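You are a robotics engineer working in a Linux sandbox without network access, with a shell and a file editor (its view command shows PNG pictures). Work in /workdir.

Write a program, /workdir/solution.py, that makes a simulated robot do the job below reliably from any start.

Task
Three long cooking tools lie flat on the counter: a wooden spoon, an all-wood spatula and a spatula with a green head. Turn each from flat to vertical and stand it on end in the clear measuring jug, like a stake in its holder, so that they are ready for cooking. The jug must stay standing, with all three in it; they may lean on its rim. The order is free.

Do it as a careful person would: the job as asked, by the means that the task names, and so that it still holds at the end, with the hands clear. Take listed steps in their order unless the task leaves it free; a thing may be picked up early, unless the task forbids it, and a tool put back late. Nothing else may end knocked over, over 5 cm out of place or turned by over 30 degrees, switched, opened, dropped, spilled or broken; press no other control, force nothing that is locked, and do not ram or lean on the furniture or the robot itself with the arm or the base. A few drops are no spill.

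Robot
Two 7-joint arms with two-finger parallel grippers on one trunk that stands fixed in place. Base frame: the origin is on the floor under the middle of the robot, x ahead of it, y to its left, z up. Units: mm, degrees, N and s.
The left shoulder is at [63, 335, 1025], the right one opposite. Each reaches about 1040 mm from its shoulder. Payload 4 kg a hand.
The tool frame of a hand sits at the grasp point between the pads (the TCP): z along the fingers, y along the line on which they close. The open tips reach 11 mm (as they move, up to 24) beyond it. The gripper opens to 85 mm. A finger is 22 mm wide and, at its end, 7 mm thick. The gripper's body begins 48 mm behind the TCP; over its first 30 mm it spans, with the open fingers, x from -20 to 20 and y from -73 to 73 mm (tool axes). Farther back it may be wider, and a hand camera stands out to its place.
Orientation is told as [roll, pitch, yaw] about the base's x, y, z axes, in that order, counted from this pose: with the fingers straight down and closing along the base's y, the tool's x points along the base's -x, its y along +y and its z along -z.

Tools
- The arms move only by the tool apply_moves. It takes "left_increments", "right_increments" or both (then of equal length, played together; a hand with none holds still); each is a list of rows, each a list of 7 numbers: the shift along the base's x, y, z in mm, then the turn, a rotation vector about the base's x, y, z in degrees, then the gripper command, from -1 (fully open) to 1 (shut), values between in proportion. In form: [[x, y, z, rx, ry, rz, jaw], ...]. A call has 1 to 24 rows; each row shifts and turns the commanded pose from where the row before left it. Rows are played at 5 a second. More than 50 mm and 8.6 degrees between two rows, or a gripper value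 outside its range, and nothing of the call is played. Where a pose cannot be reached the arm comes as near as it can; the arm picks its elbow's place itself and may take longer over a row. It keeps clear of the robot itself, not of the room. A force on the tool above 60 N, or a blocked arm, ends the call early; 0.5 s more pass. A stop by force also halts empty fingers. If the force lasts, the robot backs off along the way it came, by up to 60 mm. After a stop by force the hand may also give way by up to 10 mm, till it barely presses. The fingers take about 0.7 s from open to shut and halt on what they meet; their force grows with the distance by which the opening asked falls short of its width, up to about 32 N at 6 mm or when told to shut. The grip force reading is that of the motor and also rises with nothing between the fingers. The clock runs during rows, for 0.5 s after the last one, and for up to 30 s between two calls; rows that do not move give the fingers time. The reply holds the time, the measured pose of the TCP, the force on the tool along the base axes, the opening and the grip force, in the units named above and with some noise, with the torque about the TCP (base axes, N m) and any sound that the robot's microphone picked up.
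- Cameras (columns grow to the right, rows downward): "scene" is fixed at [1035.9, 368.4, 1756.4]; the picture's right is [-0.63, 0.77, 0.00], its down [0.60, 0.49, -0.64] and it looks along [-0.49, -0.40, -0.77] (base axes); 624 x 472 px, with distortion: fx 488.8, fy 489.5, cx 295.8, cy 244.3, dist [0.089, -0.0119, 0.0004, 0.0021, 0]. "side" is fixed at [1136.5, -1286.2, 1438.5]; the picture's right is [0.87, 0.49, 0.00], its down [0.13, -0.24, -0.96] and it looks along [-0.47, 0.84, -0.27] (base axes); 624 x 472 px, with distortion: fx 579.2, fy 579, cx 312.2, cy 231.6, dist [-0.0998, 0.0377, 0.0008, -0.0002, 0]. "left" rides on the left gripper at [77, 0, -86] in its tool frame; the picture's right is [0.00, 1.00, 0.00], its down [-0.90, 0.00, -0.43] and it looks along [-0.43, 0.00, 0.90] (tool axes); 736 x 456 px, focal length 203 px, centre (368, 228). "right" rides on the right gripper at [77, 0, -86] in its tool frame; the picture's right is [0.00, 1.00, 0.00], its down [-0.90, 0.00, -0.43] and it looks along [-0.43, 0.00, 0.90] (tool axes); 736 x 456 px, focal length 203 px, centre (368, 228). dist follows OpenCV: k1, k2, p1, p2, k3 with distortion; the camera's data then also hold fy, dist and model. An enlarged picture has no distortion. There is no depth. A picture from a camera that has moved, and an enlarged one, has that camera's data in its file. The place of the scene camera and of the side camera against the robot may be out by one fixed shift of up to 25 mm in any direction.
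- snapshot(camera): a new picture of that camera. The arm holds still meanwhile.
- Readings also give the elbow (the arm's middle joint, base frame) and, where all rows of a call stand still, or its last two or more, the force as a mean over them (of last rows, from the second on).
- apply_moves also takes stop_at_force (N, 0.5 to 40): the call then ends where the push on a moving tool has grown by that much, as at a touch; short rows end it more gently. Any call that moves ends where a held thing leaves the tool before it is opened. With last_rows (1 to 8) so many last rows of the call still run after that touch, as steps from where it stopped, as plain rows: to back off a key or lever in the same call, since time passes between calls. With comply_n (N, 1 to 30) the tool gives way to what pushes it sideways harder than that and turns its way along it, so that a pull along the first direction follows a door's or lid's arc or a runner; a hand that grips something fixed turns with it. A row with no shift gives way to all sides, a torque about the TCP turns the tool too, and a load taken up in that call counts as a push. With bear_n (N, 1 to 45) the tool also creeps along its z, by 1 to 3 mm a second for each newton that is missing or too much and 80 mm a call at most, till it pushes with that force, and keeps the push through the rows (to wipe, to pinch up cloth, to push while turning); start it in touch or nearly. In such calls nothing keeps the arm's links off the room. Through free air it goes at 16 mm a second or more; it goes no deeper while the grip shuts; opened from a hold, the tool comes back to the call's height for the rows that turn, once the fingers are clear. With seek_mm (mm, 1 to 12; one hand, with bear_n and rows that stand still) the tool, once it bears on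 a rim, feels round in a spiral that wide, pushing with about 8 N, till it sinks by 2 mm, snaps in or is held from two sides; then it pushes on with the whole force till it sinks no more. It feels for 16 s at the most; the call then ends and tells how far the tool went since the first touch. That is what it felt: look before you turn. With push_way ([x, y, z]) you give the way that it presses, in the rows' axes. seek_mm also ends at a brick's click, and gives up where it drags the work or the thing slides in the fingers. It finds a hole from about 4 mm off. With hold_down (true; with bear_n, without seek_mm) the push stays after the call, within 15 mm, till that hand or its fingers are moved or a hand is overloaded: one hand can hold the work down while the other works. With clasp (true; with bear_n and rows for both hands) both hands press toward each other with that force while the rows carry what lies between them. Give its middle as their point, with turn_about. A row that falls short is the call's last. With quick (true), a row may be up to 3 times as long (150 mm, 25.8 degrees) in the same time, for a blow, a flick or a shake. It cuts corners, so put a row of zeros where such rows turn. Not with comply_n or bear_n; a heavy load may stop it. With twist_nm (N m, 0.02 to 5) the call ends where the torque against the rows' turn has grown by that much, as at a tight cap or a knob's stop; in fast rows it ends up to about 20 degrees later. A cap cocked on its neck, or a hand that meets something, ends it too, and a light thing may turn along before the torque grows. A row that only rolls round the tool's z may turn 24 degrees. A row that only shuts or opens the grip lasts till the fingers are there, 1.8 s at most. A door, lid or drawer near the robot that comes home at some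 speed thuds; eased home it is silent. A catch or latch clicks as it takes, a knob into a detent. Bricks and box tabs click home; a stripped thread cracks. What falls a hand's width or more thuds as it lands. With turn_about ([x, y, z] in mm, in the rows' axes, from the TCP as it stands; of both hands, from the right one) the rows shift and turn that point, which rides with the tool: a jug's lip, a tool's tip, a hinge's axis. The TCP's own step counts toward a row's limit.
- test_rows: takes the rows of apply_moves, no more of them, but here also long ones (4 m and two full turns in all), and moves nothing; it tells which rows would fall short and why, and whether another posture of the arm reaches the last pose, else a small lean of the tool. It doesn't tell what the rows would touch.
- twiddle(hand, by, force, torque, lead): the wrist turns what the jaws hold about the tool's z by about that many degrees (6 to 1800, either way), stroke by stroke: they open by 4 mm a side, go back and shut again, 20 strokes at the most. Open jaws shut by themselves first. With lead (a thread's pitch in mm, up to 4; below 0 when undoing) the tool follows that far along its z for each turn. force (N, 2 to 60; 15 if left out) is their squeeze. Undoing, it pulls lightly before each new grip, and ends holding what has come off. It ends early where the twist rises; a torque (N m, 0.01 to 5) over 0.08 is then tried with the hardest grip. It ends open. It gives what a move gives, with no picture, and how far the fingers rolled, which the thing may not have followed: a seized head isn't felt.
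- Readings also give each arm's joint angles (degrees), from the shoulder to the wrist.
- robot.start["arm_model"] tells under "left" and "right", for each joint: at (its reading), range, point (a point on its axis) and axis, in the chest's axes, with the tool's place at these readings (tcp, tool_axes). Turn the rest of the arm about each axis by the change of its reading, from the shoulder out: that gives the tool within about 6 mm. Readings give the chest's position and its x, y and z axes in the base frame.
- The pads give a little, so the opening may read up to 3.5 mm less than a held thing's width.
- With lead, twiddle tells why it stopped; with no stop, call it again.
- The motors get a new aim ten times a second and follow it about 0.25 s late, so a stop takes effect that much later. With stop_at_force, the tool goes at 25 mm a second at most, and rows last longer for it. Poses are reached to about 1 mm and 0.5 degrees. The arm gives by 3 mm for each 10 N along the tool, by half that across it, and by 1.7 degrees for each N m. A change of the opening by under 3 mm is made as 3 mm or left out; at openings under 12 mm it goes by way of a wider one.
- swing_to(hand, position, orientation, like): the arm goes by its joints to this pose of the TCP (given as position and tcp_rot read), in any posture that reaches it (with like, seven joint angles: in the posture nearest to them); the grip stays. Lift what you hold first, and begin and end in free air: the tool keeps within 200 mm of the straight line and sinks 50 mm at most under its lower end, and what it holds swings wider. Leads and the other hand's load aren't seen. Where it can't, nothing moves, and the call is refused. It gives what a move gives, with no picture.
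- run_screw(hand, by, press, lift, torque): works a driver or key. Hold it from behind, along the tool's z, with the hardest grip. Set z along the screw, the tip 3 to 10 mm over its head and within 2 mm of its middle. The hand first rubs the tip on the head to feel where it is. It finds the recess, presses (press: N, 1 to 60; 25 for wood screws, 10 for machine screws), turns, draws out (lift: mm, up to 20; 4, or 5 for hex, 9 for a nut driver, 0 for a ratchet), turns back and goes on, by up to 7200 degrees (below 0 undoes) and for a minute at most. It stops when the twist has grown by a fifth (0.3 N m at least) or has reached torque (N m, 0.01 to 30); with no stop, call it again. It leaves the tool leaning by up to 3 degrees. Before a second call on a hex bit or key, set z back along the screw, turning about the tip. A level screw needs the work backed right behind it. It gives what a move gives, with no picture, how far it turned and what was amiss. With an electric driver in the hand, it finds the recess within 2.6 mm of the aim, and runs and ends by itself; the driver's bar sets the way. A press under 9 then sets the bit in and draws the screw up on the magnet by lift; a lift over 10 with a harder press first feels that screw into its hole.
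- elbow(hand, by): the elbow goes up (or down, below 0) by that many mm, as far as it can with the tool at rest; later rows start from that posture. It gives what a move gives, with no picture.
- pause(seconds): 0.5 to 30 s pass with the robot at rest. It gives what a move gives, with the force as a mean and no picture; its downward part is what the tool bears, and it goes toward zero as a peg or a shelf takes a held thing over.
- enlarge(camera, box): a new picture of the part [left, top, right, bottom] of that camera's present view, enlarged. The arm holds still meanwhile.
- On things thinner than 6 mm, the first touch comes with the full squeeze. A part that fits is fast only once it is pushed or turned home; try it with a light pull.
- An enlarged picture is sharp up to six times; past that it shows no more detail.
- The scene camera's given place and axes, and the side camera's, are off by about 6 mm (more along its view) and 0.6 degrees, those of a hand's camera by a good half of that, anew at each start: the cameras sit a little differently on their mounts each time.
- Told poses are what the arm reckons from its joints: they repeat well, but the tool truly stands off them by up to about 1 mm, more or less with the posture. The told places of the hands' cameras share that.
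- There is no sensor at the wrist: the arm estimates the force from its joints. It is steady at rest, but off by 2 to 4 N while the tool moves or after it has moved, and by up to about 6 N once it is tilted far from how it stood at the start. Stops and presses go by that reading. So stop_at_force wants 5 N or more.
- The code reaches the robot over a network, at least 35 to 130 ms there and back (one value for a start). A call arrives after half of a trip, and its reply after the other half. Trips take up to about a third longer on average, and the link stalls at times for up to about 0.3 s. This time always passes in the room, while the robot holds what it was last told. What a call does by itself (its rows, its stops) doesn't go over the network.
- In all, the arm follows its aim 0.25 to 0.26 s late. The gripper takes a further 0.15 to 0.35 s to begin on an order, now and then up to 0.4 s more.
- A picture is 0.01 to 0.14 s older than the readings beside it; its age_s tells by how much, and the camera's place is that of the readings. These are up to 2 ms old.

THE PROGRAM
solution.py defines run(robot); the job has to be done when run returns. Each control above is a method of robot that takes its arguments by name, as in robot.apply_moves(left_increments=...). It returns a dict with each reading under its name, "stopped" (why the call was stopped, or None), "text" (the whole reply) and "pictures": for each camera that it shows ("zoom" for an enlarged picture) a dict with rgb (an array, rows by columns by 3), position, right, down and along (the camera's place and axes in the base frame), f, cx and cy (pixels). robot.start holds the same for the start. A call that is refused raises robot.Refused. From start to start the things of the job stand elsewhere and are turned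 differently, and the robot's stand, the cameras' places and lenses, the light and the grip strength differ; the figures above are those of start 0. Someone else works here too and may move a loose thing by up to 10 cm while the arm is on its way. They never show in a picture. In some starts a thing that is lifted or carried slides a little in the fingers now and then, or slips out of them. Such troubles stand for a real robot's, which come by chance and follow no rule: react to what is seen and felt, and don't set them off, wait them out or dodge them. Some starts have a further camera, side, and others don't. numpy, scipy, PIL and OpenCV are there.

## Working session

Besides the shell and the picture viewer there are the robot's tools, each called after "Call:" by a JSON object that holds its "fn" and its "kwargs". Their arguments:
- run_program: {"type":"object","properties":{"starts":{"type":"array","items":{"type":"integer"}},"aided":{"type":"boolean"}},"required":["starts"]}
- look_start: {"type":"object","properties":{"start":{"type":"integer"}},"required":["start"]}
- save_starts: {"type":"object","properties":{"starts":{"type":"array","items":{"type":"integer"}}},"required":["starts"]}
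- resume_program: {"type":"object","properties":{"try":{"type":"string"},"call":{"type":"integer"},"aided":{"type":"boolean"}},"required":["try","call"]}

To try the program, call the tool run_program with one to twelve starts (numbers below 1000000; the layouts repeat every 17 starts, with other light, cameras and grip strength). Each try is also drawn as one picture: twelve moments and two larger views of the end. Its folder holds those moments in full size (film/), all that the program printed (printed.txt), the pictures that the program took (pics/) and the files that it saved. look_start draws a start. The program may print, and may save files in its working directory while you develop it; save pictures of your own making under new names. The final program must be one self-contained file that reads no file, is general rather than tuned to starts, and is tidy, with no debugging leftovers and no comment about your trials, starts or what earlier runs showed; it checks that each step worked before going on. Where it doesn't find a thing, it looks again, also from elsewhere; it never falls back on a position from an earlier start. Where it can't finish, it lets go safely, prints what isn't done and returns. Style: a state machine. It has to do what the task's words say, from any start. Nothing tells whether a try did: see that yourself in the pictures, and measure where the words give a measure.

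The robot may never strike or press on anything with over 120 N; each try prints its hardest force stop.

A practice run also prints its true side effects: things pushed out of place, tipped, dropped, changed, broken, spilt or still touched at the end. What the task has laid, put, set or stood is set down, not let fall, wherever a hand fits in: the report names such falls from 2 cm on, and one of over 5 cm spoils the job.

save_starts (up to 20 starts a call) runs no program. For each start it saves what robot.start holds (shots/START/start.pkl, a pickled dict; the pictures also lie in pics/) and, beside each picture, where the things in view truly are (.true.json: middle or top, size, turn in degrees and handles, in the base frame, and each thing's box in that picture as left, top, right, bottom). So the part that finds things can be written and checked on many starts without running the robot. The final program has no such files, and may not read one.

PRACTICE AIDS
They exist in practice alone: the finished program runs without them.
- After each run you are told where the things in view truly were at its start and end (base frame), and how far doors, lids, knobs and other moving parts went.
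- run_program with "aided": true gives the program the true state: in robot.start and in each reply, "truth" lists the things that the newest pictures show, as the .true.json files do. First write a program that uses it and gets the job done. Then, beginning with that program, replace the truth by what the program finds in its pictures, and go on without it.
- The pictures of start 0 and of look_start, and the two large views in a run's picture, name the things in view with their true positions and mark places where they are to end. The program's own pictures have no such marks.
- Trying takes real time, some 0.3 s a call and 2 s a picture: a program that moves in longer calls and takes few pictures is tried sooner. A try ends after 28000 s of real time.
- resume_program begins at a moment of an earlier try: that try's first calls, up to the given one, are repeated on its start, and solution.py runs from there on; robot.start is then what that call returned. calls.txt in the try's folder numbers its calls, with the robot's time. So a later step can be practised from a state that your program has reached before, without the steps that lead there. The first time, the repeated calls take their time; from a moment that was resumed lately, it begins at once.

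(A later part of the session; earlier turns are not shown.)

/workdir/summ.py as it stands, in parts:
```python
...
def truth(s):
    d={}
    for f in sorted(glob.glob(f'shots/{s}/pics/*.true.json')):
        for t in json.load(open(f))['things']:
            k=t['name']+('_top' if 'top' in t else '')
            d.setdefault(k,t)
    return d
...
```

View /workdir/pics/s.png

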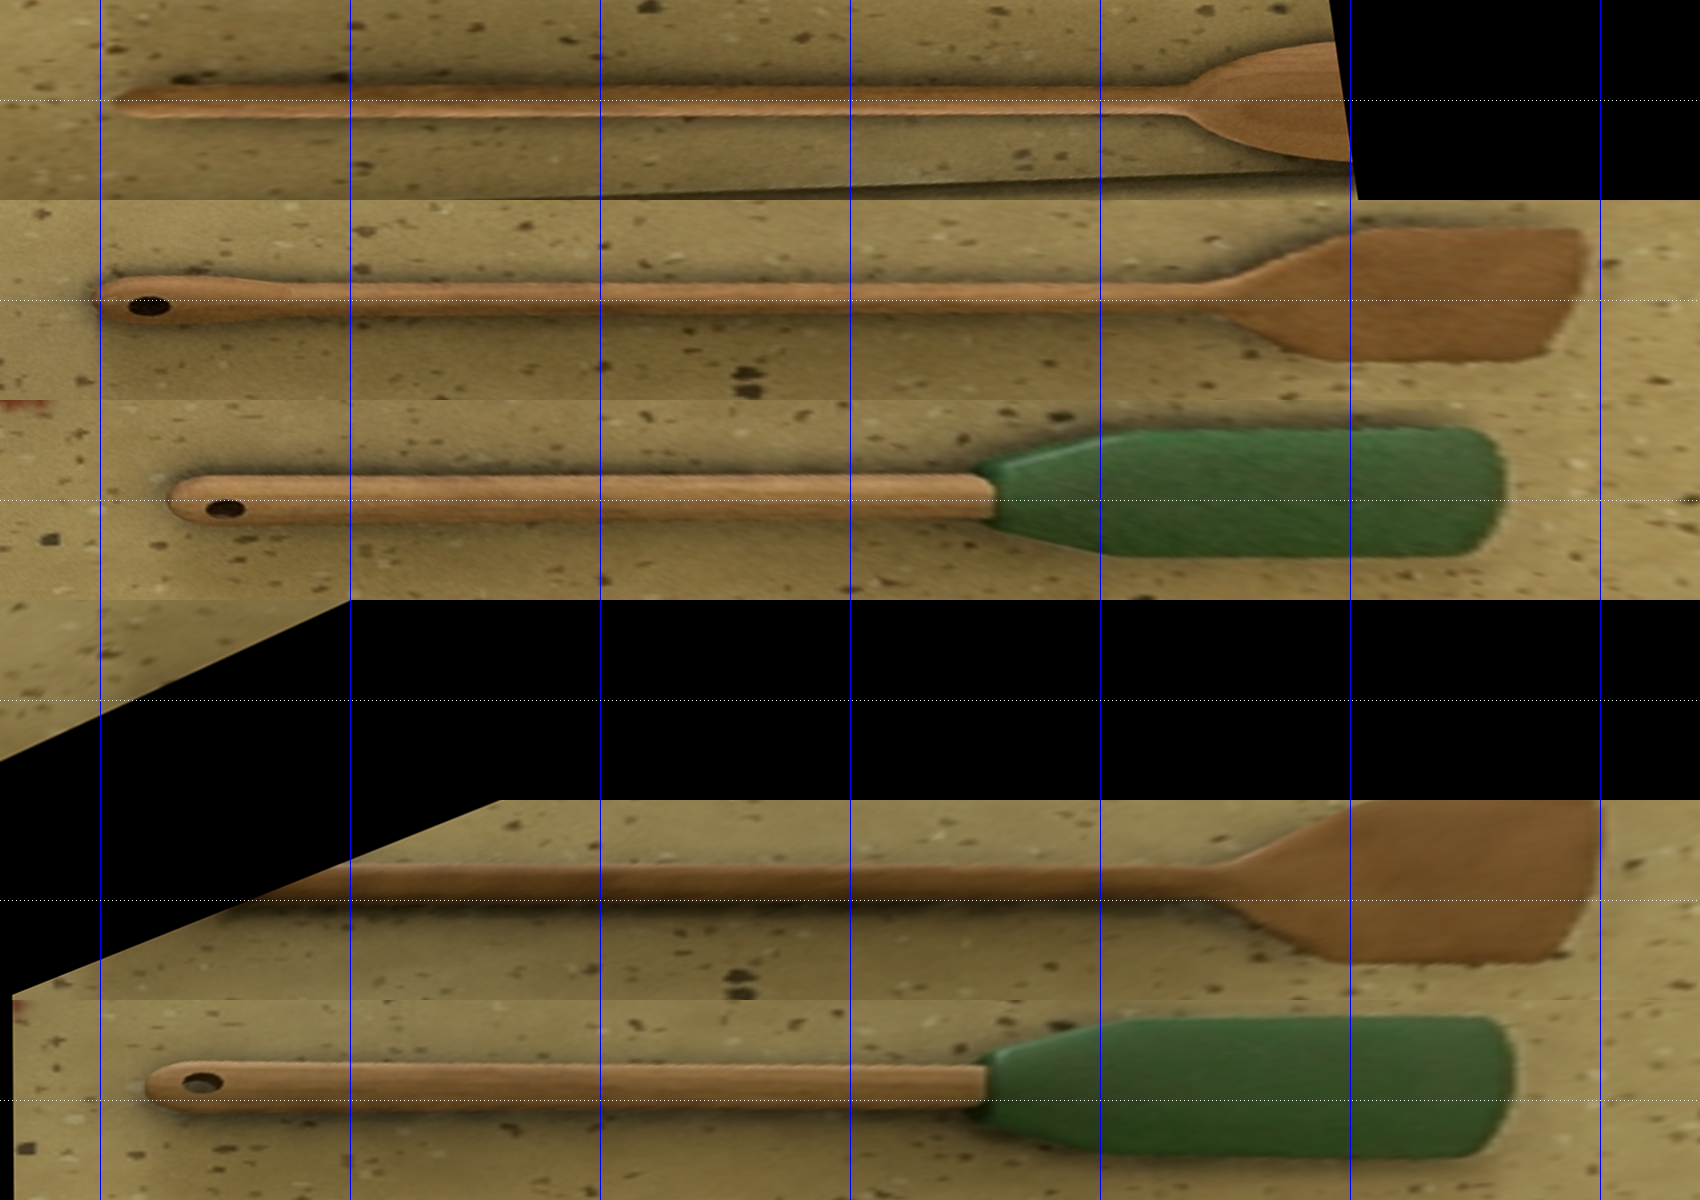

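```bash
cd /workdir; cat > kin.py <<'E'
import numpy as np
from scipy.spatial.transform import Rotation as Rot
UP=np.array([0.,0,1]); R0=np.diag([-1.,1,-1])
def heading(deg):
    a=np.radians(deg); return np.array([np.cos(a),np.sin(a),0.])
def rot(v): return Rot.from_rotvec(np.asarray(v,float),degrees=True).as_matrix()
def rotvec(R): return Rot.from_matrix(R).as_rotvec(degrees=True)
def from_rpy(r): return Rot.from_euler('xyz',r,degrees=True).as_matrix()@R0
def to_rpy(R): return Rot.from_matrix(R@R0).as_euler('xyz',degrees=True)
class Arm:
    def __init__(s,start,side):
        m=start['arm_model'][side]; c=np.array(start['chest position']); A=np.array(start['chest axes'])
        s.at=np.array(m['at']); s.lim=np.array(m['range']); s.pt=np.array(m['point'])@A+c
        s.ax=np.array(m['axis'])@A; s.ax/=np.linalg.norm(s.ax,axis=1)[:,None]
        s.tcp=np.array(m['tcp'])@A+c; s.R=Rot.from_matrix((np.array(m['tool_axes'])@A).T).as_matrix()
        s.K=np.array([np.cross(np.eye(3),a) for a in s.ax]); s.KK=s.K@s.K
    def fk(s,q):
        q=np.atleast_2d(q); n=len(q); d=np.radians(q-s.at)
        R=np.broadcast_to(np.eye(3),(n,3,3)); t=np.zeros((n,3)); P=np.empty((n,7,3)); A=np.empty((n,7,3))
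        for j in range(7):
            P[:,j]=R@s.pt[j]+t; A[:,j]=R@s.ax[j]
            R=R@(np.eye(3)+np.sin(d[:,j,None,None])*s.K[j]+(1-np.cos(d[:,j,None,None]))*s.KK[j])
            t=P[:,j]-R@s.pt[j]
        return R@s.R,R@s.tcp+t,P,A
    def ik(s,R,p,q,it=30,margin=0):
        q=np.array(np.atleast_2d(q),float)
        for _ in range(it):
            Rc,pc,P,A=s.fk(q)
            e=np.concatenate([(p-pc)/300,Rot.from_matrix(R@Rc.transpose(0,2,1)).as_rotvec()],1)
            J=np.concatenate([np.cross(A,pc[:,None]-P)/300,A],2).transpose(0,2,1)
            dq=(J.transpose(0,2,1)@np.linalg.solve(J@J.transpose(0,2,1)+1e-3*np.eye(6),e[...,None]))[...,0]
            dq*=np.minimum(1,.3/(np.abs(dq).max(1,keepdims=True)+1e-9))
            q=np.clip(q+np.degrees(dq),s.lim[:,0]+margin,s.lim[:,1]-margin)
        return q,np.linalg.norm(e,axis=1)*300
E
cat > t1.py <<'E'
from kin import *
import pickle
np.set_printoptions(precision=1,suppress=True,linewidth=150)
log=pickle.load(open('runs/002_start0/log.pkl','rb')); st=pickle.load(open('shots/0/start.pkl','rb'))
for side in ['left','right']:
    a=Arm(st,side)
    for t,r in log:
        if side+'_position' in r:
            R,p,P,A=a.fk(r[side+'_joint angles']); print(side,p[0]-r[side+'_position'],to_rpy(R[0])-r[side+'_tcp_rot'],P[0,3]-r[side+'_elbow'])
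for t,r in log[4:5]:
    for k in r['truth']: print(k)
for t,r in log[7:8]:
    for k in r['truth']: print(k)
E
python3 t1.py
python3 - <<'E'
import pickle,numpy as np
for s in range(17):
    st=pickle.load(open(f'/workdir/shots/{s}/start.pkl','rb')); print(s,st['left_joint angles'],st['right_joint angles'],st['left_tcp_rot'],st['right_tcp_rot'])
E
```

```text
left [-0.   0.2 -0.2] [-0.  0.  0.] [ 0.   0.1 -0.2]
left [ 0.1 -0.3 -0.1] [0. 0. 0.] [-0.4  0.3 -0. ]
left [-0.1  0.3  0.3] [ 0.1  0.1 -0.1] [0.  0.4 0.4]
right [ 0.2 -0.2  0.4] [-0.  -0.1 -0. ] [-0.3 -0.   0. ]
right [ 0.2 -0.2 -0.1] [ 0. -0. -0.] [ 0.2 -0.5 -0. ]
right [-0.1  0.5  0.4] [ 0.  -0.1  0.1] [-0.4  0.6  0.4]
{'name': 'wooden spoon', 'centre': [702.0, -208.0, 923.0], 'size': [299.0, 48.0, 16.0], 'yaw': -176.0, 'tilt': 0, 'foot_top_z': [915.0, 931.0], 'handles': [[761.0, -204.0, 921.0]]}
{'name': 'measuring jug', 'top': [712.0, 219.0, 919.0], 'size': [72.0, 72.0], 'yaw': -155.0}
{'name': 'wooden spatula', 'centre': [792.0, -60.0, 921.0], 'size': [297.0, 57.0, 11.0], 'yaw': 0.0, 'tilt': 0, 'foot_top_z': [915.0, 926.0], 'handles': [[731.0, -60.0, 921.0]]}
{'name': 'silicone spatula', 'centre': [792.0, 50.0, 921.0], 'size': [266.0, 54.0, 13.0], 'yaw': 0.0, 'tilt': 0, 'foot_top_z': [915.0, 928.0], 'handles': [[743.0, 50.0, 922.0]]}
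{'name': 'measuring jug', 'centre': [699.0, 213.0, 987.0], 'size': [173.0, 120.0, 145.0], 'yaw': -155.0, 'tilt': 0, 'foot_top_z': [915.0, 1060.0], 'handles': [[626.0, 179.0, 995.0]]}
{'name': 'oven knob', 'centre': [505.0, -615.0, 837.0], 'handles': [[496.0, -615.0, 840.0]], 'moves': 'turns', 'axis': [-0.95, 0.0, 0.32], 'pivot': [515.0, -615.0, 834.0], 'now': 0.0, 'shut_open': [0.0, 270.0]}
{'name': 'front left burner knob', 'centre': [505.0, -465.0, 837.0], 'handles': [[496.0, -465.0, 840.0]], 'moves': 'turns', 'axis': [-0.95, 0.0, 0.32], 'pivot': [515.0, -465.0, 834.0], 'now': 0.0, 'shut_open': [0.0, 180.0]}
{'name': 'rear left burner knob', 'centre': [505.0, -385.0, 837.0], 'handles': [[496.0, -385.0, 840.0]], 'moves': 'turns', 'axis': [-0.95, 0.0, 0.32], 'pivot': [515.0, -385.0, 834.0], 'now': 0.0, 'shut_open': [0.0, 180.0]}
{'name': 'burner grate', 'centre': [666.0, -518.0, 931.0], 'size': [194.0, 218.0, 27.0], 'yaw': -9.0, 'tilt': 0, 'foot_top_z': [918.0, 945.0]}
{'name': 'front right burner knob', 'centre': [505.0, -815.0, 837.0], 'handles': [[496.0, -815.0, 840.0]], 'moves': 'turns', 'axis': [-0.95, 0.0, 0.32], 'pivot': [515.0, -815.0, 834.0], 'now': 0.0, 'shut_open': [0.0, 180.0]}
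{'name': 'oil pourer', 'centre': [1029.0, -75.0, 1189.0], 'size': [29.0, 29.0, 41.0], 'yaw': 12.0, 'tilt': 0, 'foot_top_z': [1168.0, 1209.0]}
{'name': 'paper towel roll', 'centre': [1096.0, 81.0, 1068.0], 'size': [82.0, 82.0, 276.0], 'yaw': 0.0, 'tilt': 1, 'foot_top_z': [930.0, 1207.0]}
{'name': 'wooden spoon', 'centre': [702.0, -208.0, 923.0], 'size': [299.0, 48.0, 16.0], 'yaw': -176.0, 'tilt': 0, 'foot_top_z': [915.0, 931.0], 'handles': [[761.0, -204.0, 921.0]]}
{'name': 'measuring jug', 'top': [712.0, 219.0, 919.0], 'size': [72.0, 72.0], 'yaw': -155.0}
{'name': 'wooden spatula', 'centre': [792.0, -60.0, 921.0], 'size': [297.0, 57.0, 11.0], 'yaw': 0.0, 'tilt': 0, 'foot_top_z': [915.0, 926.0], 'handles': [[731.0, -60.0, 921.0]]}
{'name': 'silicone spatula', 'centre': [792.0, 50.0, 921.0], 'size': [266.0, 54.0, 13.0], 'yaw': 0.0, 'tilt': 0, 'foot_top_z': [915.0, 928.0], 'handles': [[743.0, 50.0, 922.0]]}
{'name': 'measuring jug', 'centre': [699.0, 213.0, 987.0], 'size': [173.0, 120.0, 145.0], 'yaw': -155.0, 'tilt': 0, 'foot_top_z': [915.0, 1060.0], 'handles': [[626.0, 179.0, 995.0]]}
{'name': 'oil pourer', 'centre': [1029.0, -75.0, 1189.0], 'size': [29.0, 29.0, 41.0], 'yaw': 12.0, 'tilt': 0, 'foot_top_z': [1168.0, 1209.0]}
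{'name': 'oil pourer', 'centre': [1040.0, -147.0, 1189.0], 'size': [29.0, 29.0, 41.0], 'yaw': 12.0, 'tilt': 0, 'foot_top_z': [1168.0, 1209.0]}
{'name': 'olive oil bottle', 'centre': [1029.0, -75.0, 1041.0], 'size': [55.0, 55.0, 252.0], 'yaw': 12.0, 'tilt': 0, 'foot_top_z': [915.0, 1167.0]}
{'name': 'canola oil bottle', 'centre': [1040.0, -147.0, 1041.0], 'size': [55.0, 55.0, 252.0], 'yaw': 12.0, 'tilt': 0, 'foot_top_z': [915.0, 1167.0]}
{'name': 'paper towel roll', 'centre': [1096.0, 81.0, 1068.0], 'size': [82.0, 82.0, 276.0], 'yaw': 0.0, 'tilt': 1, 'foot_top_z': [930.0, 1207.0]}
{'name': 'burner grate', 'centre': [666.0, -518.0, 931.0], 'size': [194.0, 218.0, 27.0], 'yaw': -9.0, 'tilt': 0, 'foot_top_z': [918.0, 945.0]}
{'name': 'burner grate', 'centre': [900.0, -492.0, 931.0], 'size': [194.0, 218.0, 27.0], 'yaw': -9.0, 'tilt': 0, 'foot_top_z': [918.0, 945.0]}
{'name': 'paper towel holder', 'centre': [1094.0, 82.0, 1081.0], 'size': [220.0, 179.0, 335.0], 'yaw': 0.0, 'tilt': 0, 'foot_top_z': [913.0, 1249.0]}
0 [32.8, 7.2, -3.0, 77.8, 0.4, 95.0, 144.3] [-40.0, 4.7, 4.3, 89.8, -0.4, 85.5, -135.7] [0.0, 0.0, 0.0] [0.0, 0.0, 0.0]
1 [-9.3, 16.9, -45.8, 79.9, 12.1, 88.1, 144.4] [36.0, -0.8, 8.2, 75.4, 0.1, 105.4, 152.3] [0.0, -0.1, 0.0] [0.0, 0.0, 0.1]
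2 [-9.8, 16.2, -44.7, 80.6, 11.4, 87.8, 145.6] [-15.9, 5.8, 32.1, 72.5, -3.1, 102.6, -132.8] [0.1, -0.1, 0.1] [0.0, 0.0, 0.0]
3 [27.9, -1.9, 0.7, 81.6, 0.0, 100.2, 152.8] [-30.9, 4.7, 10.0, 83.1, -0.8, 92.4, -139.1] [0.0, -0.1, 0.0] [0.1, 0.1, 0.0]
4 [31.3, 2.6, 0.4, 76.8, 0.0, 100.6, 149.0] [28.4, 2.0, -1.8, 75.3, 0.0, 102.8, 149.8] [0.0, 0.0, 0.1] [0.0, 0.1, 0.0]
5 [-0.9, 7.2, -21.3, 82.4, 2.6, 91.0, 159.8] [0.0, 17.9, -37.3, 77.0, 10.7, 88.5, 143.9] [0.0, 0.0, 0.0] [0.0, 0.0, 0.0]
6 [25.7, 0.2, -3.6, 81.7, 0.1, 98.2, 150.9] [34.0, 4.0, 1.4, 79.2, 0.0, 96.6, 147.5] [0.2, 0.1, -0.2] [0.0, -0.2, 0.1]
7 [32.1, 6.1, -1.8, 70.5, 0.2, 103.3, 146.2] [-41.4, 17.5, -79.5, 76.6, 17.4, 99.7, 145.4] [0.0, 0.0, 0.0] [0.0, 0.0, 0.0]
8 [-12.0, 16.3, -47.0, 81.0, 11.5, 87.8, 145.8] [-33.1, 4.6, 9.3, 89.9, -0.7, 85.6, -137.5] [-0.2, 0.2, -0.1] [0.0, 0.0, 0.0]
9 [4.5, 9.5, -19.1, 80.8, 3.1, 90.1, 156.7] [30.9, 4.6, -2.1, 76.4, 0.2, 98.9, 146.9] [0.0, 0.0, 0.0] [0.0, 0.0, -0.1]
10 [32.9, 7.8, -2.6, 70.0, 0.4, 102.3, 144.4] [31.1, 1.7, 0.8, 78.0, 0.0, 100.3, 149.8] [0.0, 0.0, 0.1] [0.0, 0.0, 0.0]
11 [18.7, 3.6, -13.7, 76.4, 0.8, 100.1, 147.6] [32.1, -0.2, 3.5, 78.2, 0.0, 101.9, 151.5] [-0.1, 0.0, 0.1] [0.1, -0.1, 0.0]
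12 [35.8, -0.3, 7.1, 80.0, 0.0, 100.3, 151.3] [-41.5, 4.7, 1.7, 89.8, -0.1, 85.5, -136.8] [0.0, 0.0, 0.0] [0.0, 0.0, 0.0]
13 [29.4, 4.0, -2.5, 71.5, 0.2, 104.5, 148.1] [-28.2, 5.6, 19.2, 72.2, -1.9, 102.4, -133.2] [0.0, 0.0, 0.1] [-0.1, -0.1, -0.2]
14 [-17.5, 19.5, -58.1, 80.4, 16.4, 88.9, 140.7] [86.6, -7.1, 52.0, 77.6, 5.9, 106.7, 146.9] [-0.1, -0.1, 0.0] [-0.1, 0.0, 0.0]
15 [11.9, 4.7, -22.9, 81.2, 1.8, 94.5, 145.5] [35.1, -0.7, 7.5, 74.0, 0.1, 106.7, 152.5] [0.0, 0.0, 0.0] [0.0, 0.0, 0.0]
16 [32.9, 10.5, -5.9, 68.0, 1.1, 101.6, 141.6] [-49.8, 4.7, -3.1, 84.6, 0.3, 90.7, -133.3] [0.1, 0.0, -0.1] [0.0, 0.0, 0.0]
```

```bash
cd /workdir; cat > exp1.py <<'E'
import pickle
np.set_printoptions(precision=1,suppress=True,linewidth=150)
TOP=915.
LEN={'wooden spoon':299,'wooden spatula':297,'silicone spatula':266}
class Rob:
    def __init__(s,robot):
        s.robot=robot; s.r=robot.start; s.arm={k:Arm(robot.start,k) for k in('left','right')}
        s.jaw={'left':-1,'right':-1}; s.truth={}; s.upd(robot.start); s.log=[]
        s.cmd={k:s.pose(k) for k in s.arm}
    def upd(s,r):
        for t in r.get('truth',[]): s.truth[t['name']+('_top' if 'top' in t else '')]=t
        if 'left_position' in r: s.r=r
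        if r.get('stopped'): print('STOPPED',r['stopped'])
        return r
    def pose(s,k): return from_rpy(s.r[k+'_tcp_rot']),np.array(s.r[k+'_position'])
    def q(s,k): return np.array(s.r[k+'_joint angles'])
    def snap(s,c,tag=''):
        r=s.upd(s.robot.snapshot(camera=c)); s.log.append((tag,c,r['pictures'][c],r.get('truth'),{k:s.r[k] for k in s.r if k not in('pictures','truth','text')})); return r
    def follow(s,k,poses,step=40,turn=8,chunk=24,**kw):
        R,p=s.pose(k); rows=[]
        for R1,p1 in poses:
            v=rotvec(R1@R.T); n=int(max(1,np.ceil(max(np.linalg.norm(p1-p)/step,np.linalg.norm(v)/turn))))
            rows+=[[*((p1-p)/n),*(v/n),s.jaw[k]]]*n; R,p=R1,p1
        for i in range(0,len(rows),chunk):
            r=s.upd(s.robot.apply_moves(**{k+'_increments':[list(map(float,x)) for x in rows[i:i+chunk]]},**kw))
            print('   t',r['time_s'],k,s.pose(k)[1],s.q(k),'F',r[k+'_force'],'w',r[k+'_gripper_width'],r[k+'_finger_force'],[ (a,b) for a,b in r.items() if 'sound' in a or 'short' in a or 'hear' in a])
            if r['stopped']: break
        Rn,pn=s.pose(k); print('   err',pn-p,rotvec(Rn@R.T))
        return r
    def grip(s,k,w):
        s.jaw[k]=1-2*w/85
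        r=s.upd(s.robot.apply_moves(**{k+'_increments':[[0,0,0,0,0,0,s.jaw[k]]]})); print('grip',r[k+'_gripper_width'],r[k+'_finger_force'],r[k+'_force'],r[k+'_position'],r['time_s'])
    def solve(s,k,R,p,q7s=(0,150,-150)):
        a=s.arm[k]; w=p-310*R[:,2]-a.pt[1]; az=np.degrees(np.arctan2(w[1],w[0]))*(1 if k=='right' else -1)
        seeds=np.array([[az,25,0,60,0,q6,q7] for q7 in q7s for q6 in (70,20,-20)])
        q,e=a.ik(R,p,seeds,it=60,margin=6)
        c=e*100+((q-[az,25,0,60,0,40,0])**2@[1,1,1,0,.5,.1,.1])**.5
        i=np.argmin(c); print('  ik',k,q[i],e[i]); return q[i]
    def joint_path(s,k,q1,n=12):
        q0=s.q(k); R,p,_,_=s.arm[k].fk(np.linspace(q0,q1,n+1)[1:]); return list(zip(R,p))
    def swing(s,k,R,p,q):
        r=s.upd(s.robot.swing_to(hand=k,position=list(map(float,p)),orientation=list(map(float,to_rpy(R))),like=list(map(float,q)))); print('swing',r['time_s'],s.q(k),q)
def frame(z,x): return np.stack([x,np.cross(z,x),z],1)
def facing(az,pitch):
    d=heading(az); f=np.radians(pitch); return frame(np.cos(f)*d-np.sin(f)*UP,np.sin(f)*d+np.cos(f)*UP)
def do(B,name,k,a,g,az,lean_az,b,obs):
    t=B.truth[name]; u=heading(t['yaw']); L=LEN[name]; c=np.array(t['centre']); c[2]=TOP+6
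    J=np.array(B.truth['measuring jug_top']['top'])
    ar=np.radians(a); R=frame(np.sin(ar)*u-np.cos(ar)*UP,-np.cos(ar)*u-np.sin(ar)*UP)
    kk=(24*np.cos(ar)+11*abs(np.sin(ar))+.7-6)/np.cos(ar)
    tip=c+u*L/2; p=tip-g*u-kk*R[:,2]
    print('=====',name,k,a,g)
    q=B.solve(k,R,p+UP*130); B.jaw[k]=1-2*40/85
    B.follow(k,B.joint_path(k,q)[:-1]+[(R,p+UP*130)])
    B.snap(k,'pre'); print(B.truth[name])
    B.follow(k,[(R,p+UP*12)])
    B.follow(k,[(R,p-UP*5)],step=2,stop_at_force=6)
    z=B.pose(k)[1][2]; print('touch z',z,'planned',p[2])
    p[2]=z+2.5
    B.follow(k,[(R,p)]); B.grip(k,0)
    Rg,pg=B.pose(k); tip_h=Rg.T@(tip-pg); u_h=Rg.T@u
    B.follow(k,[(R,p+UP*130-np.array([20,0,0]))],step=20)
    B.snap(k,'lift'); print(B.truth[name])
    Rv=facing(az,a); foot=J+b*heading(lean_az)
    pv=foot+UP*165-Rv@tip_h
    back=pv-heading(az)*60+UP*30
    q=B.solve(k,Rv,back,(0,))
    B.follow(k,B.joint_path(k,q)[:-1]+[(Rv,back)],chunk=8)
    B.follow(k,[(Rv,pv)])
    B.snap(obs,'hang'); B.snap('side','hang'); print(B.truth[name],'planned tip',pv+Rv@tip_h)
    th=np.degrees(np.arctan((49-b)/141)); Rl=rot(np.cross(UP,heading(lean_az))*th)@Rv
    B.follow(k,[(Rv,foot+UP*60-Rv@tip_h),(Rl,foot+UP*10-Rl@tip_h)],step=15,turn=3)
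    B.follow(k,[(Rl,foot-UP*3-Rl@tip_h)],step=2,stop_at_force=6)
    B.snap(obs,'down'); print(B.truth[name])
    B.grip(k,35)
    R,p=B.pose(k); B.follow(k,[(R,p-R[:,2]*70),(R,p-R[:,2]*70-heading(az)*100+UP*40)],step=20)
    B.snap(obs,'left'); B.snap(k,'left'); B.snap('side','left'); print(B.truth[name]); print(B.truth['measuring jug'])
def watch(B,k,az):
    J=np.array(B.truth['measuring jug_top']['top']); R=facing(az,20); p=J-heading(az)*260; p[2]=1190
    B.jaw[k]=-1; q=B.solve(k,R,p,(0,)); B.follow(k,B.joint_path(k,q)[:-1]+[(R,p)])
def run(robot):
    B=Rob(robot)
    def tilt(n): return 20 if abs(B.truth[n]['yaw'])<90 else -12
    try:
        watch(B,'right',50)
        do(B,'silicone spatula','left',tilt('silicone spatula'),235,-45,-45,24,'right')
        watch(B,'left',-50)
        do(B,'wooden spatula','right',tilt('wooden spatula'),245,45,45,24,'left')
        do(B,'wooden spoon','right',tilt('wooden spoon'),245,35,160,15,'left')
        B.upd(robot.pause(seconds=3)); B.snap('left','end')
    finally: pickle.dump(B.log,open('log.pkl','wb'))
E
cat kin.py exp1.py > solution.py
```

```text
(no output)
```

Call:
{"fn": "run_program", "kwargs": {"starts": [10], "aided": true}}

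```text
start 10: the program ran to its end; ended at 103 s after 70 calls; force stops 0; side effects: none; picture: runs/003_start10/film.png
truly, at the start (base frame, mm): wooden spoon middle [701.0, -174.0, 923.0], turned -12.0 degrees; measuring jug top [744.0, 156.0, 919.0], turned -179.0 degrees; wooden spatula middle [717.0, -60.0, 921.0], turned 0.0 degrees; silicone spatula middle [717.0, 50.0, 921.0], turned 0.0 degrees; measuring jug middle [729.0, 156.0, 987.0], turned -179.0 degrees; rear left burner knob middle [505.0, -385.0, 837.0], turned to 0.0 degrees (shut 0.0, open 180.0)
truly, at the end (base frame, mm): wooden spoon middle [697.0, 176.0, 1062.0], turned -7.0 degrees; measuring jug top [746.0, 158.0, 919.0], turned 180.0 degrees; wooden spatula middle [783.0, 195.0, 1066.0], turned -132.0 degrees; silicone spatula middle [690.0, 50.0, 921.0], turned -1.0 degrees; measuring jug middle [731.0, 158.0, 987.0], turned 180.0 degrees
truly, parts that move: rear left burner knob turns from 0 (shut) to 180 (open) degrees: 0 at the start, 0 to 0 on the way, 0 at the end; utensil drawer slides from 0 (shut) to 360 (open) mm: 0 at the start, 0 to 0 on the way, 0 at the end; front left burner knob turns from 0 (shut) to 180 (open) degrees: 0 at the start, 0 to 0 on the way, 0 at the end
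0148444754442
   t 78.1 right [ 600.6 -152.3  942.1] [ 32.4  29.7  12.4  90.8   7.2  43.6 140.8] F [-0.6, -0.9, -2.0] w 40.0 0.1 []
   err [ 0.5  0.3 -0.2] [ 0.2 -0.  -0.1]
grip 12.4 39.3 [-0.7, -1.0, -2.0] [600.5, -152.3, 942.1] 79.5
   t 81.4 right [ 580.1 -152.7 1072.3] [ 32.6  21.3  10.6  78.7   8.7  64.3 142. ] F [-0.4, -1.0, -1.8] w 12.4 38.7 []
   err [-0.  -0.1  0. ] [-0.3  0.2 -0.1]
{'name': 'wooden spoon', 'centre': [681.0, -175.0, 1051.0], 'size': [299.0, 48.0, 16.0], 'yaw': -12.0, 'tilt': 3, 'foot_top_z': [1039.0, 1063.0], 'handles': [[622.0, -162.0, 1051.0]]}
  ik right [38.4 21.2  2.1 58.7  2.2 30.2 -3.1] 2.2276275593040395e-13
   t 83.7 right [ 637.9  -54.3 1144.7] [41.6 21.5 18.6 72.6  0.5 52.4 97.8] F [-1.2, -1.5, -1.0] w 12.4 38.7 []
   t 85.9 right [ 667.3   38.9 1245.2] [ 49.8  22.   26.7  66.2 -11.   41.6  55.2] F [-2.2, -3.1, -2.3] w 12.4 39.2 []
   t 88.2 right [ 665.6  116.9 1365.9] [ 55.6  22.2  31.8  59.6 -23.7  31.8  13.1] F [-3.4, -3.7, -2.5] w 12.4 38.7 []
   err [ 0.2  0.1 -0.4] [-0.5 -0.2 -0.1]
   t 89.2 right [ 714.3  151.2 1336.8] [ 50.2  31.1  29.   50.6 -27.5  32.   13.3] F [-2.7, -4.3, -3.9] w 12.4 38.9 []
   err [-0.2  0.   0.5] [-0.  -0.  -0.1]
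{'name': 'wooden spoon', 'centre': [735.0, 165.0, 1233.0], 'size': [299.0, 48.0, 16.0], 'yaw': 35.0, 'tilt': 93, 'foot_top_z': [1083.0, 1383.0], 'handles': [[734.0, 164.0, 1292.0]]} planned tip [ 731.9  163.1 1084. ]
   t 92.8 right [ 659.2  171.  1171.5] [ 51.6  29.8  10.7  89.9 -28.6 -18.3  30.9] F [-1.9, -4.6, -3.0] w 12.4 39.0 []
   err [-0.1 -0.3  0.1] [0.3 0.3 0.2]
   t 94.7 right [ 658.8  171.1 1160.5] [ 51.3  30.7   9.9  91.2 -27.6 -21.2  30.1] F [-2.8, -3.2, 1.0] w 12.4 39.1 []
   err [-0.5 -0.2  2.1] [ 0.3 -0.4 -0.1]
{'name': 'wooden spoon', 'centre': [702.0, 177.0, 1064.0], 'size': [299.0, 48.0, 16.0], 'yaw': -9.0, 'tilt': 100, 'foot_top_z': [914.0, 1214.0], 'handles': [[687.0, 181.0, 1122.0]]}
grip 35.3 0.1 [-1.1, -3.2, -3.6] [658.8, 171.3, 1157.6] 96.0
   t 98.6 right [ 518.8   77.2 1212.3] [ 64.    6.9  15.1 115.2 -42.3 -24.9  45.4] F [-2.2, -2.7, -2.8] w 35.3 0.0 []
   err [ 0.1 -0.6  0.2] [-0.  -0.1  0. ]
{'name': 'wooden spoon', 'centre': [697.0, 176.0, 1062.0], 'size': [299.0, 48.0, 16.0], 'yaw': -7.0, 'tilt': 103, 'foot_top_z': [914.0, 1211.0], 'handles': [[679.0, 179.0, 1119.0]]}
{'name': 'measuring jug', 'centre': [731.0, 158.0, 987.0], 'size': [173.0, 120.0, 145.0], 'yaw': 180.0, 'tilt': 0, 'foot_top_z': [915.0, 1060.0], 'handles': [[651.0, 159.0, 995.0]]}
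```

```bash
cd /workdir; cut -c1-260 runs/003_start10/printed.txt | head -95
```

```text
  ik right [-16.6  10.  -31.8 109.  -90.9  30.5 110.3] 5.743359970746768e-13
   t 5.4 right [ 577.5  -44.4 1189.5] [ 17.    7.8   7.4 110.  -93.8  38.  109.7] F [-3.5, -1.4, -4.7] w 85.1 0.1 []
   err [ 0.6 -1.2 -0.5] [ 0.1  0.1 -0. ]
===== silicone spatula left 20 235
  ik left [ 34.8  29.8   4.7  65.1   8.4  68.1 147. ] 3.4954588455958154e-13
   t 8.4 left [ 606.9   48.9 1071.8] [ 32.7  30.    0.5  64.7  11.1  68.8 144.9] F [0.6, -1.2, 2.2] w 40.3 0.0 []
   err [-0.5 -1.1 -0.2] [0.1 0.1 0.2]
{'name': 'silicone spatula', 'centre': [717.0, 50.0, 921.0], 'size': [266.0, 54.0, 13.0], 'yaw': 0.0, 'tilt': 0, 'foot_top_z': [915.0, 928.0], 'handles': [[668.0, 50.0, 922.0]]}
   t 9.7 left [607.9  51.4 955.4] [ 33.2  33.9   1.9  80.2  12.5  49.3 141.6] F [0.4, 0.8, 0.0] w 40.3 0.1 []
   err [0.5 1.4 1.4] [-0.  -0.2 -0.2]
STOPPED stopped in row 10 (left hand): the force on the tool changed by as much as was asked; the commanded pose now lies on the row's line, as far along as the tool got
   t 12.5 left [606.3  49.8 939.4] [ 33.3  34.8   1.8  81.7  12.9  47.1 140.8] F [0.7, 2.6, 1.6] w 40.3 0.4 []
   err [-1.1 -0.2  2.4] [-0.  -0.  -0.2]
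touch z 939.4 planned 942.0148444754442
   t 13.3 left [607.7  50.4 941.7] [ 33.4  34.8   1.9  81.2  12.9  47.6 140.4] F [1.0, 1.9, 0.0] w 40.3 0.1 []
   err [ 0.3  0.4 -0.2] [ 0.  -0.1  0.3]
grip 16.4 38.9 [0.6, 2.2, -0.1] [607.7, 50.3, 941.5] 14.7
STOPPED stopped in row 7 (left hand): the held thing left the tool; the commanded pose is now the measured one
   t 16.4 left [ 589.7   49.6 1060.1] [ 32.8  27.9  -0.8  70.6  12.2  65.  143.3] F [1.9, 1.0, -0.4] w 0.0 26.5 []
   err [  2.3  -0.4 -11.8] [-0.1  0.  -0.2]
{'name': 'silicone spatula', 'centre': [690.0, 50.0, 921.0], 'size': [266.0, 54.0, 13.0], 'yaw': -1.0, 'tilt': 8, 'foot_top_z': [911.0, 932.0], 'handles': [[641.0, 51.0, 922.0]]}
  ik left [-26.1  20.3 -27.2  64.3 -49.1  53.4  63.8] 5.037584514985391e-13
   t 18.9 left [ 626.1   67.3 1112.2] [ 18.4  24.8  -0.6  69.1 -13.7  61.2 120.4] F [1.3, 1.2, -0.4] w 0.0 26.5 []
   t 21.1 left [ 671.5  110.7 1218.3] [  4.7  21.6   0.1  66.8 -38.7  60.6  95.8] F [0.5, 2.8, -2.2] w 0.0 26.7 []
   t 23.2 left [ 703.2  194.8 1356. ] [ -7.   18.    3.5  65.2 -63.6  60.5  69.4] F [0.8, 0.4, -2.6] w 0.0 26.5 []
   err [ 0.3 -0.  -0.3] [-0.1  0.1  0. ]
   t 24.2 left [ 745.9  153.  1325.5] [ -2.2  23.4   2.3  63.  -62.9  53.8  69.5] F [-0.1, 1.0, -2.5] w 0.0 26.4 []
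   err [ 0.5  0.6 -0.8] [-0.  0.  0.]
{'name': 'silicone spatula', 'centre': [690.0, 50.0, 921.0], 'size': [266.0, 54.0, 13.0], 'yaw': -1.0, 'tilt': 8, 'foot_top_z': [911.0, 932.0], 'handles': [[641.0, 51.0, 922.0]]} planned tip [ 761.  139. 1084.]
   t 27.4 left [ 774.6  121.8 1172.2] [  4.3  30.8   4.2  70.1 -60.5  45.5  74.9] F [0.7, 1.5, -1.0] w 0.0 26.4 []
   err [-0.9 -0.5  1. ] [ 0.  -0.1  0.2]
   t 29.6 left [ 775.4  122.9 1157.2] [  3.4  31.6   3.   71.6 -61.9  44.5  77.8] F [0.0, 3.1, -2.1] w 0.0 26.7 []
   err [-0.1  0.6 -1. ] [ 0.1 -0.1 -0.2]
{'name': 'silicone spatula', 'centre': [690.0, 50.0, 921.0], 'size': [266.0, 54.0, 13.0], 'yaw': -1.0, 'tilt': 8, 'foot_top_z': [911.0, 932.0], 'handles': [[641.0, 51.0, 922.0]]}
grip 34.7 0.0 [0.0, 3.2, -2.1] [775.3, 122.8, 1157.2] 31.0
   t 33.7 left [ 661.9  236.5 1232.3] [ -9.9  15.4   4.7  82.6 -61.1  59.9  81.5] F [1.2, 1.6, -1.3] w 34.7 0.1 []
   err [0.1 0.  0.1] [-0.  0.  0.]
{'name': 'silicone spatula', 'centre': [690.0, 50.0, 921.0], 'size': [266.0, 54.0, 13.0], 'yaw': -1.0, 'tilt': 8, 'foot_top_z': [911.0, 932.0], 'handles': [[641.0, 51.0, 922.0]]}
{'name': 'measuring jug', 'centre': [729.0, 156.0, 987.0], 'size': [173.0, 120.0, 145.0], 'yaw': -179.0, 'tilt': 0, 'foot_top_z': [915.0, 1060.0], 'handles': [[649.0, 155.0, 995.0]]}
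  ik left [-59.1  20.3 -30.   96.2 -65.3  70.  108.7] 7.341847365409887e-13
   t 37.0 left [ 576.9  355.6 1190.3] [-31.6  17.1   7.1  97.3 -74.   80.9 112.7] F [0.1, -0.7, -3.3] w 85.1 0.0 []
   err [0.  0.4 0.3] [0.3 0.1 0.3]
===== wooden spatula right 20 245
  ik right [ 33.4  29.7   4.4  65.3   8.3  67.8 148.1] 1.3459690447759722e-13
   t 42.4 right [ 613.   -59.5 1072.5] [ 37.8  29.7  12.4  65.6   3.4  67.4 151.4] F [-1.1, -0.6, -2.1] w 40.0 0.1 []
   err [0.1 0.5 0.5] [ 0.  -0.1  0.2]
{'name': 'wooden spatula', 'centre': [717.0, -60.0, 921.0], 'size': [297.0, 57.0, 11.0], 'yaw': 0.0, 'tilt': 0, 'foot_top_z': [915.0, 926.0], 'handles': [[656.0, -60.0, 921.0]]}
   t 43.7 right [612.7 -60.6 953.8] [ 38.6  34.   12.7  80.8   3.5  48.2 148.9] F [-1.4, -0.4, 0.5] w 40.0 0.0 []
   err [-0.2 -0.6 -0.2] [-0.1 -0.2 -0. ]
STOPPED stopped in row 9 (right hand): the force on the tool changed by as much as was asked; the commanded pose now lies on the row's line, as far along as the tool got
   t 46.4 right [613.  -60.1 939.9] [ 38.4  35.   12.4  81.8   3.7  46.4 148.6] F [-0.9, -1.7, 1.3] w 40.0 0.2 []
   err [ 0.1 -0.1  2.9] [-0.1 -0.  -0. ]
touch z 939.9 planned 942.0148444754442
   t 47.2 right [612.9 -59.9 942. ] [ 38.4  34.8  12.3  81.6   3.7  46.7 148.6] F [-0.5, -1.1, -0.6] w 40.0 0.0 []
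   err [ 0.   0.1 -0.4] [-0.1 -0.1 -0. ]
grip 12.4 38.8 [-0.4, -1.0, -1.0] [613.0, -59.9, 942.2] 48.5
   t 50.5 right [ 591.9  -59.7 1073. ] [ 39.7  27.4  12.7  69.3   4.2  66.7 149.7] F [-0.1, -1.9, -1.1] w 12.4 38.8 []
   err [-1.   0.3  0.6] [-0.2  0.2 -0.1]
{'name': 'wooden spatula', 'centre': [696.0, -61.0, 1052.0], 'size': [297.0, 57.0, 11.0], 'yaw': -1.0, 'tilt': 7, 'foot_top_z': [1042.0, 1061.0], 'handles': [[634.0, -60.0, 1052.0]]}
  ik right [ 22.8  28.3 -12.3  48.3 -14.5  36.2  21.2] 4.928779270129097e-13
   t 52.8 right [ 641.8   25.4 1138.9] [ 40.6  27.9  16.2  62.8 -10.   56.7 111.3] F [-1.9, -2.2, -2.6] w 12.4 38.7 []
   t 55.0 right [ 680.4   87.4 1239.6] [ 41.   28.3  21.1  55.7 -28.1  49.2  74.5] F [-2.7, -2.5, -1.3] w 12.4 38.7 []
   t 57.2 right [ 705.   116.1 1365.8] [ 38.5  28.1  21.6  49.  -44.6  41.6  35.2] F [-2.2, -3.0, -3.6] w 12.1 39.0 []
   err [ 0.5  0.2 -0.8] [0.1 0.3 0.3]
   t 58.1 right [ 747.   157.7 1337. ] [ 38.1  37.4  22.3  38.2 -44.1  41.4  31. ] F [-3.1, -3.1, -1.7] w 12.1 38.1 []
   err [ 0.1 -0.6  0.4] [-0.   0.  -0.3]
{'name': 'wooden spatula', 'centre': [765.0, 176.0, 1233.0], 'size': [297.0, 57.0, 11.0], 'yaw': 48.0, 'tilt': 92, 'foot_top_z': [1084.0, 1382.0], 'handles': [[763.0, 174.0, 1294.0]]} planned tip [ 761.  173. 1084.]
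   t 61.5 right [ 778.2  190.3 1180.7] [ 39.1  48.1  23.9  38.  -45.   41.3  32.1] F [-4.1, -3.4, -2.1] w 12.1 39.1 []
   err [-0.1  0.6 -0.5] [-0.1 -0.1  0.3]
   t 63.5 right [ 777.8  190.  1172.9] [ 39.6  47.5  23.2  40.8 -45.3  38.7  33.4] F [-2.7, -3.2, 2.5] w 12.1 38.8 []
   err [-0.5  0.3  4.7] [-0.  -0.4 -0.2]
{'name': 'wooden spatula', 'centre': [783.0, 194.0, 1066.0], 'size': [297.0, 57.0, 11.0], 'yaw': -134.0, 'tilt': 83, 'foot_top_z': [918.0, 1215.0], 'handles': [[789.0, 200.0, 1127.0]]}
grip 35.3 0.1 [-2.6, -3.0, -1.6] [777.6, 190.0, 1172.7] 65.2
   t 67.7 right [ 664.5   75.9 1242.1] [ 39.4  21.7  18.8  72.4 -43.7  35.   43.5] F [-2.0, -1.9, -2.2] w 35.3 0.0 []
   err [ 0.8 -0.7 -5.4] [ 0.2  0.6 -0.1]
{'name': 'wooden spatula', 'centre': [783.0, 195.0, 1066.0], 'size': [297.0, 57.0, 11.0], 'yaw': -133.0, 'tilt': 83, 'foot_top_z': [918.0, 1215.0], 'handles': [[789.0, 200.0, 1127.0]]}
{'name': 'measuring jug', 'centre': [731.0, 158.0, 987.0], 'size': [173.0, 120.0, 145.0], 'yaw': 180.0, 'tilt': 0, 'foot_top_z': [915.0, 1060.0], 'handles': [[651.0, 159.0, 995.0]]}
===== wooden spoon right 20 245
  ik right [ 28.2  23.6   6.   75.1   9.8  65.2 142.1] 7.283052104076852e-13
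   t 73.4 right [ 599.6 -152.5 1073.3] [ 31.7  23.5  11.5  75.3   6.9  64.9 144.2] F [-0.9, 0.4, -0.8] w 40.0 0.1 []
   err [-0.5  0.1  1.3] [ 0.2 -0.  -0. ]
{'name': 'wooden spoon', 'centre': [701.0, -174.0, 923.0], 'size': [299.0, 48.0, 16.0], 'yaw': -12.0, 'tilt': 0, 'foot_top_z': [915.0, 931.0], 'handles': [[643.0, -161.0, 921.0]]}
   t 74.7 right [ 600.6 -152.4  954.2] [ 33.   29.1  12.8  89.5   7.5  45.7 141.4] F [-0.8, -1.6, -0.7] w 40.0 0.1 []
   err [0.5 0.2 0.2] [-0.5 -0.   0.3]
STOPPED stopped in row 9 (right hand): the force on the tool changed by as much as was asked; the commanded pose now lies on the row's line, as far along as the tool got
   t 77.3 right [ 599.3 -152.6  939.8] [ 32.5  29.8  12.4  91.2   7.2  43.3 140.7] F [-0.2, -0.2, 0.6] w 40.0 0.1 []
   err [-0.8 -0.   2.8] [ 0.2 -0.  -0.1]
touch z 939.8 planned 942.0148444754442
   t 78.1 right [ 600.6 -152.3  942.1] [ 32.4  29.7  12.4  90.8   7.2  43.6 140.8] F [-0.6, -0.9, -2.0] w 40.0 0.1 []
   err [ 0.5  0.3 -0.2] [ 0.2 -0.  -0.1]
grip 12.4 39.3 [-0.7, -1.0, -2.0] [600.5, -152.3, 942.1] 79.5
   t 81.4 right [ 580.1 -152.7 1072.3] [ 32.6  21.3  10.6  78.7   8.7  64.3 142. ] F [-0.4, -1.0, -1.8] w 12.4 38.7 []
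   err [-0.  -0.1  0. ] [-0.3  0.2 -0.1]
{'name': 'wooden spoon', 'centre': [681.0, -175.0, 1051.0], 'size': [299.0, 48.0, 16.0], 'yaw': -12.0, 'tilt': 3, 'foot_top_z': [1039.0, 1063.0], 'handles': [[622.0, -162.0, 1051.0]]}
  ik right [38.4 21.2  2.1 58.7  2.2 30.2 -3.1] 2.2276275593040395e-13
```

View /workdir/runs/003_start10/film.png

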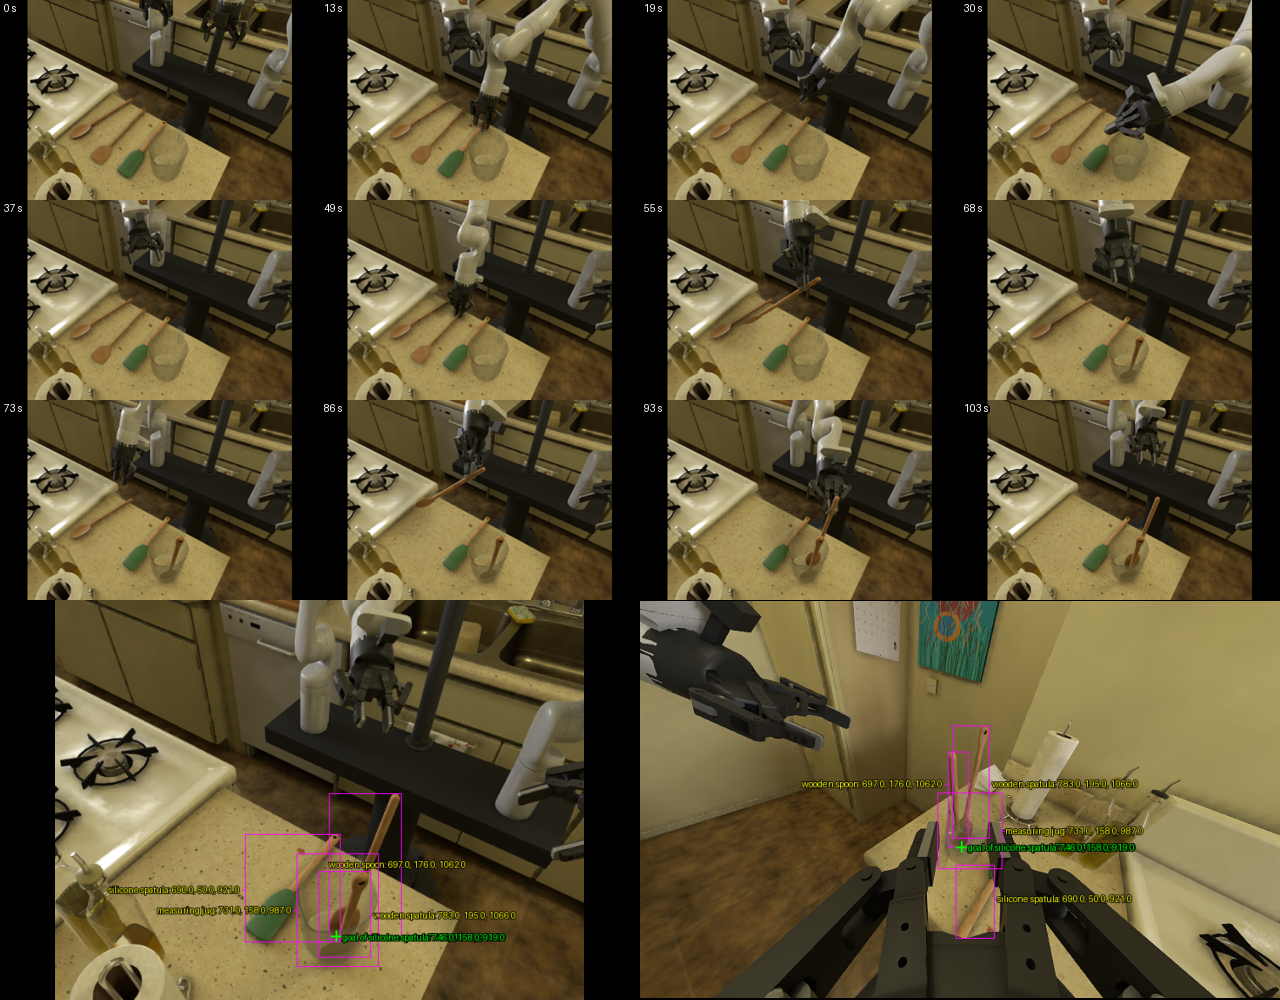

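```bash
cd /workdir; ls runs/003_start10/pics/*.png | xargs -n1 basename | tr '\n' ' '; python3 - <<'E'
import pickle
from PIL import Image
log=pickle.load(open('runs/003_start10/log.pkl','rb'))
sel=[0,1,9,10,11,13,14,15,16,18,20,22]
S=Image.new('RGB',(736*3,472*4))
for i,k in enumerate(sel):
    print(k,log[k][:2]); S.paste(Image.fromarray(log[k][2]['rgb']),(736*(i%3),472*(i//3)))
S.resize((1980,1693)).save('pics/s.png')
E
```

```text
000_left.png 000_right.png 000_scene.png 000_side.png 004_left.png 011_left.png 018_right.png 019_side.png 023_right.png 026_right.png 027_left.png 028_side.png 033_right.png 040_right.png 046_left.png 047_side.png 051_left.png 055_left.png 056_right.png 057_side.png 060_right.png 067_right.png 073_left.png 074_side.png 078_left.png 082_left.png 083_right.png 084_side.png 086_left.png 0 ('pre', 'left')
1 ('lift', 'left')
9 ('lift', 'right')
10 ('hang', 'left')
11 ('hang', 'side')
13 ('left', 'left')
14 ('left', 'right')
15 ('left', 'side')
16 ('pre', 'right')
18 ('hang', 'left')
20 ('down', 'left')
22 ('left', 'right')
```

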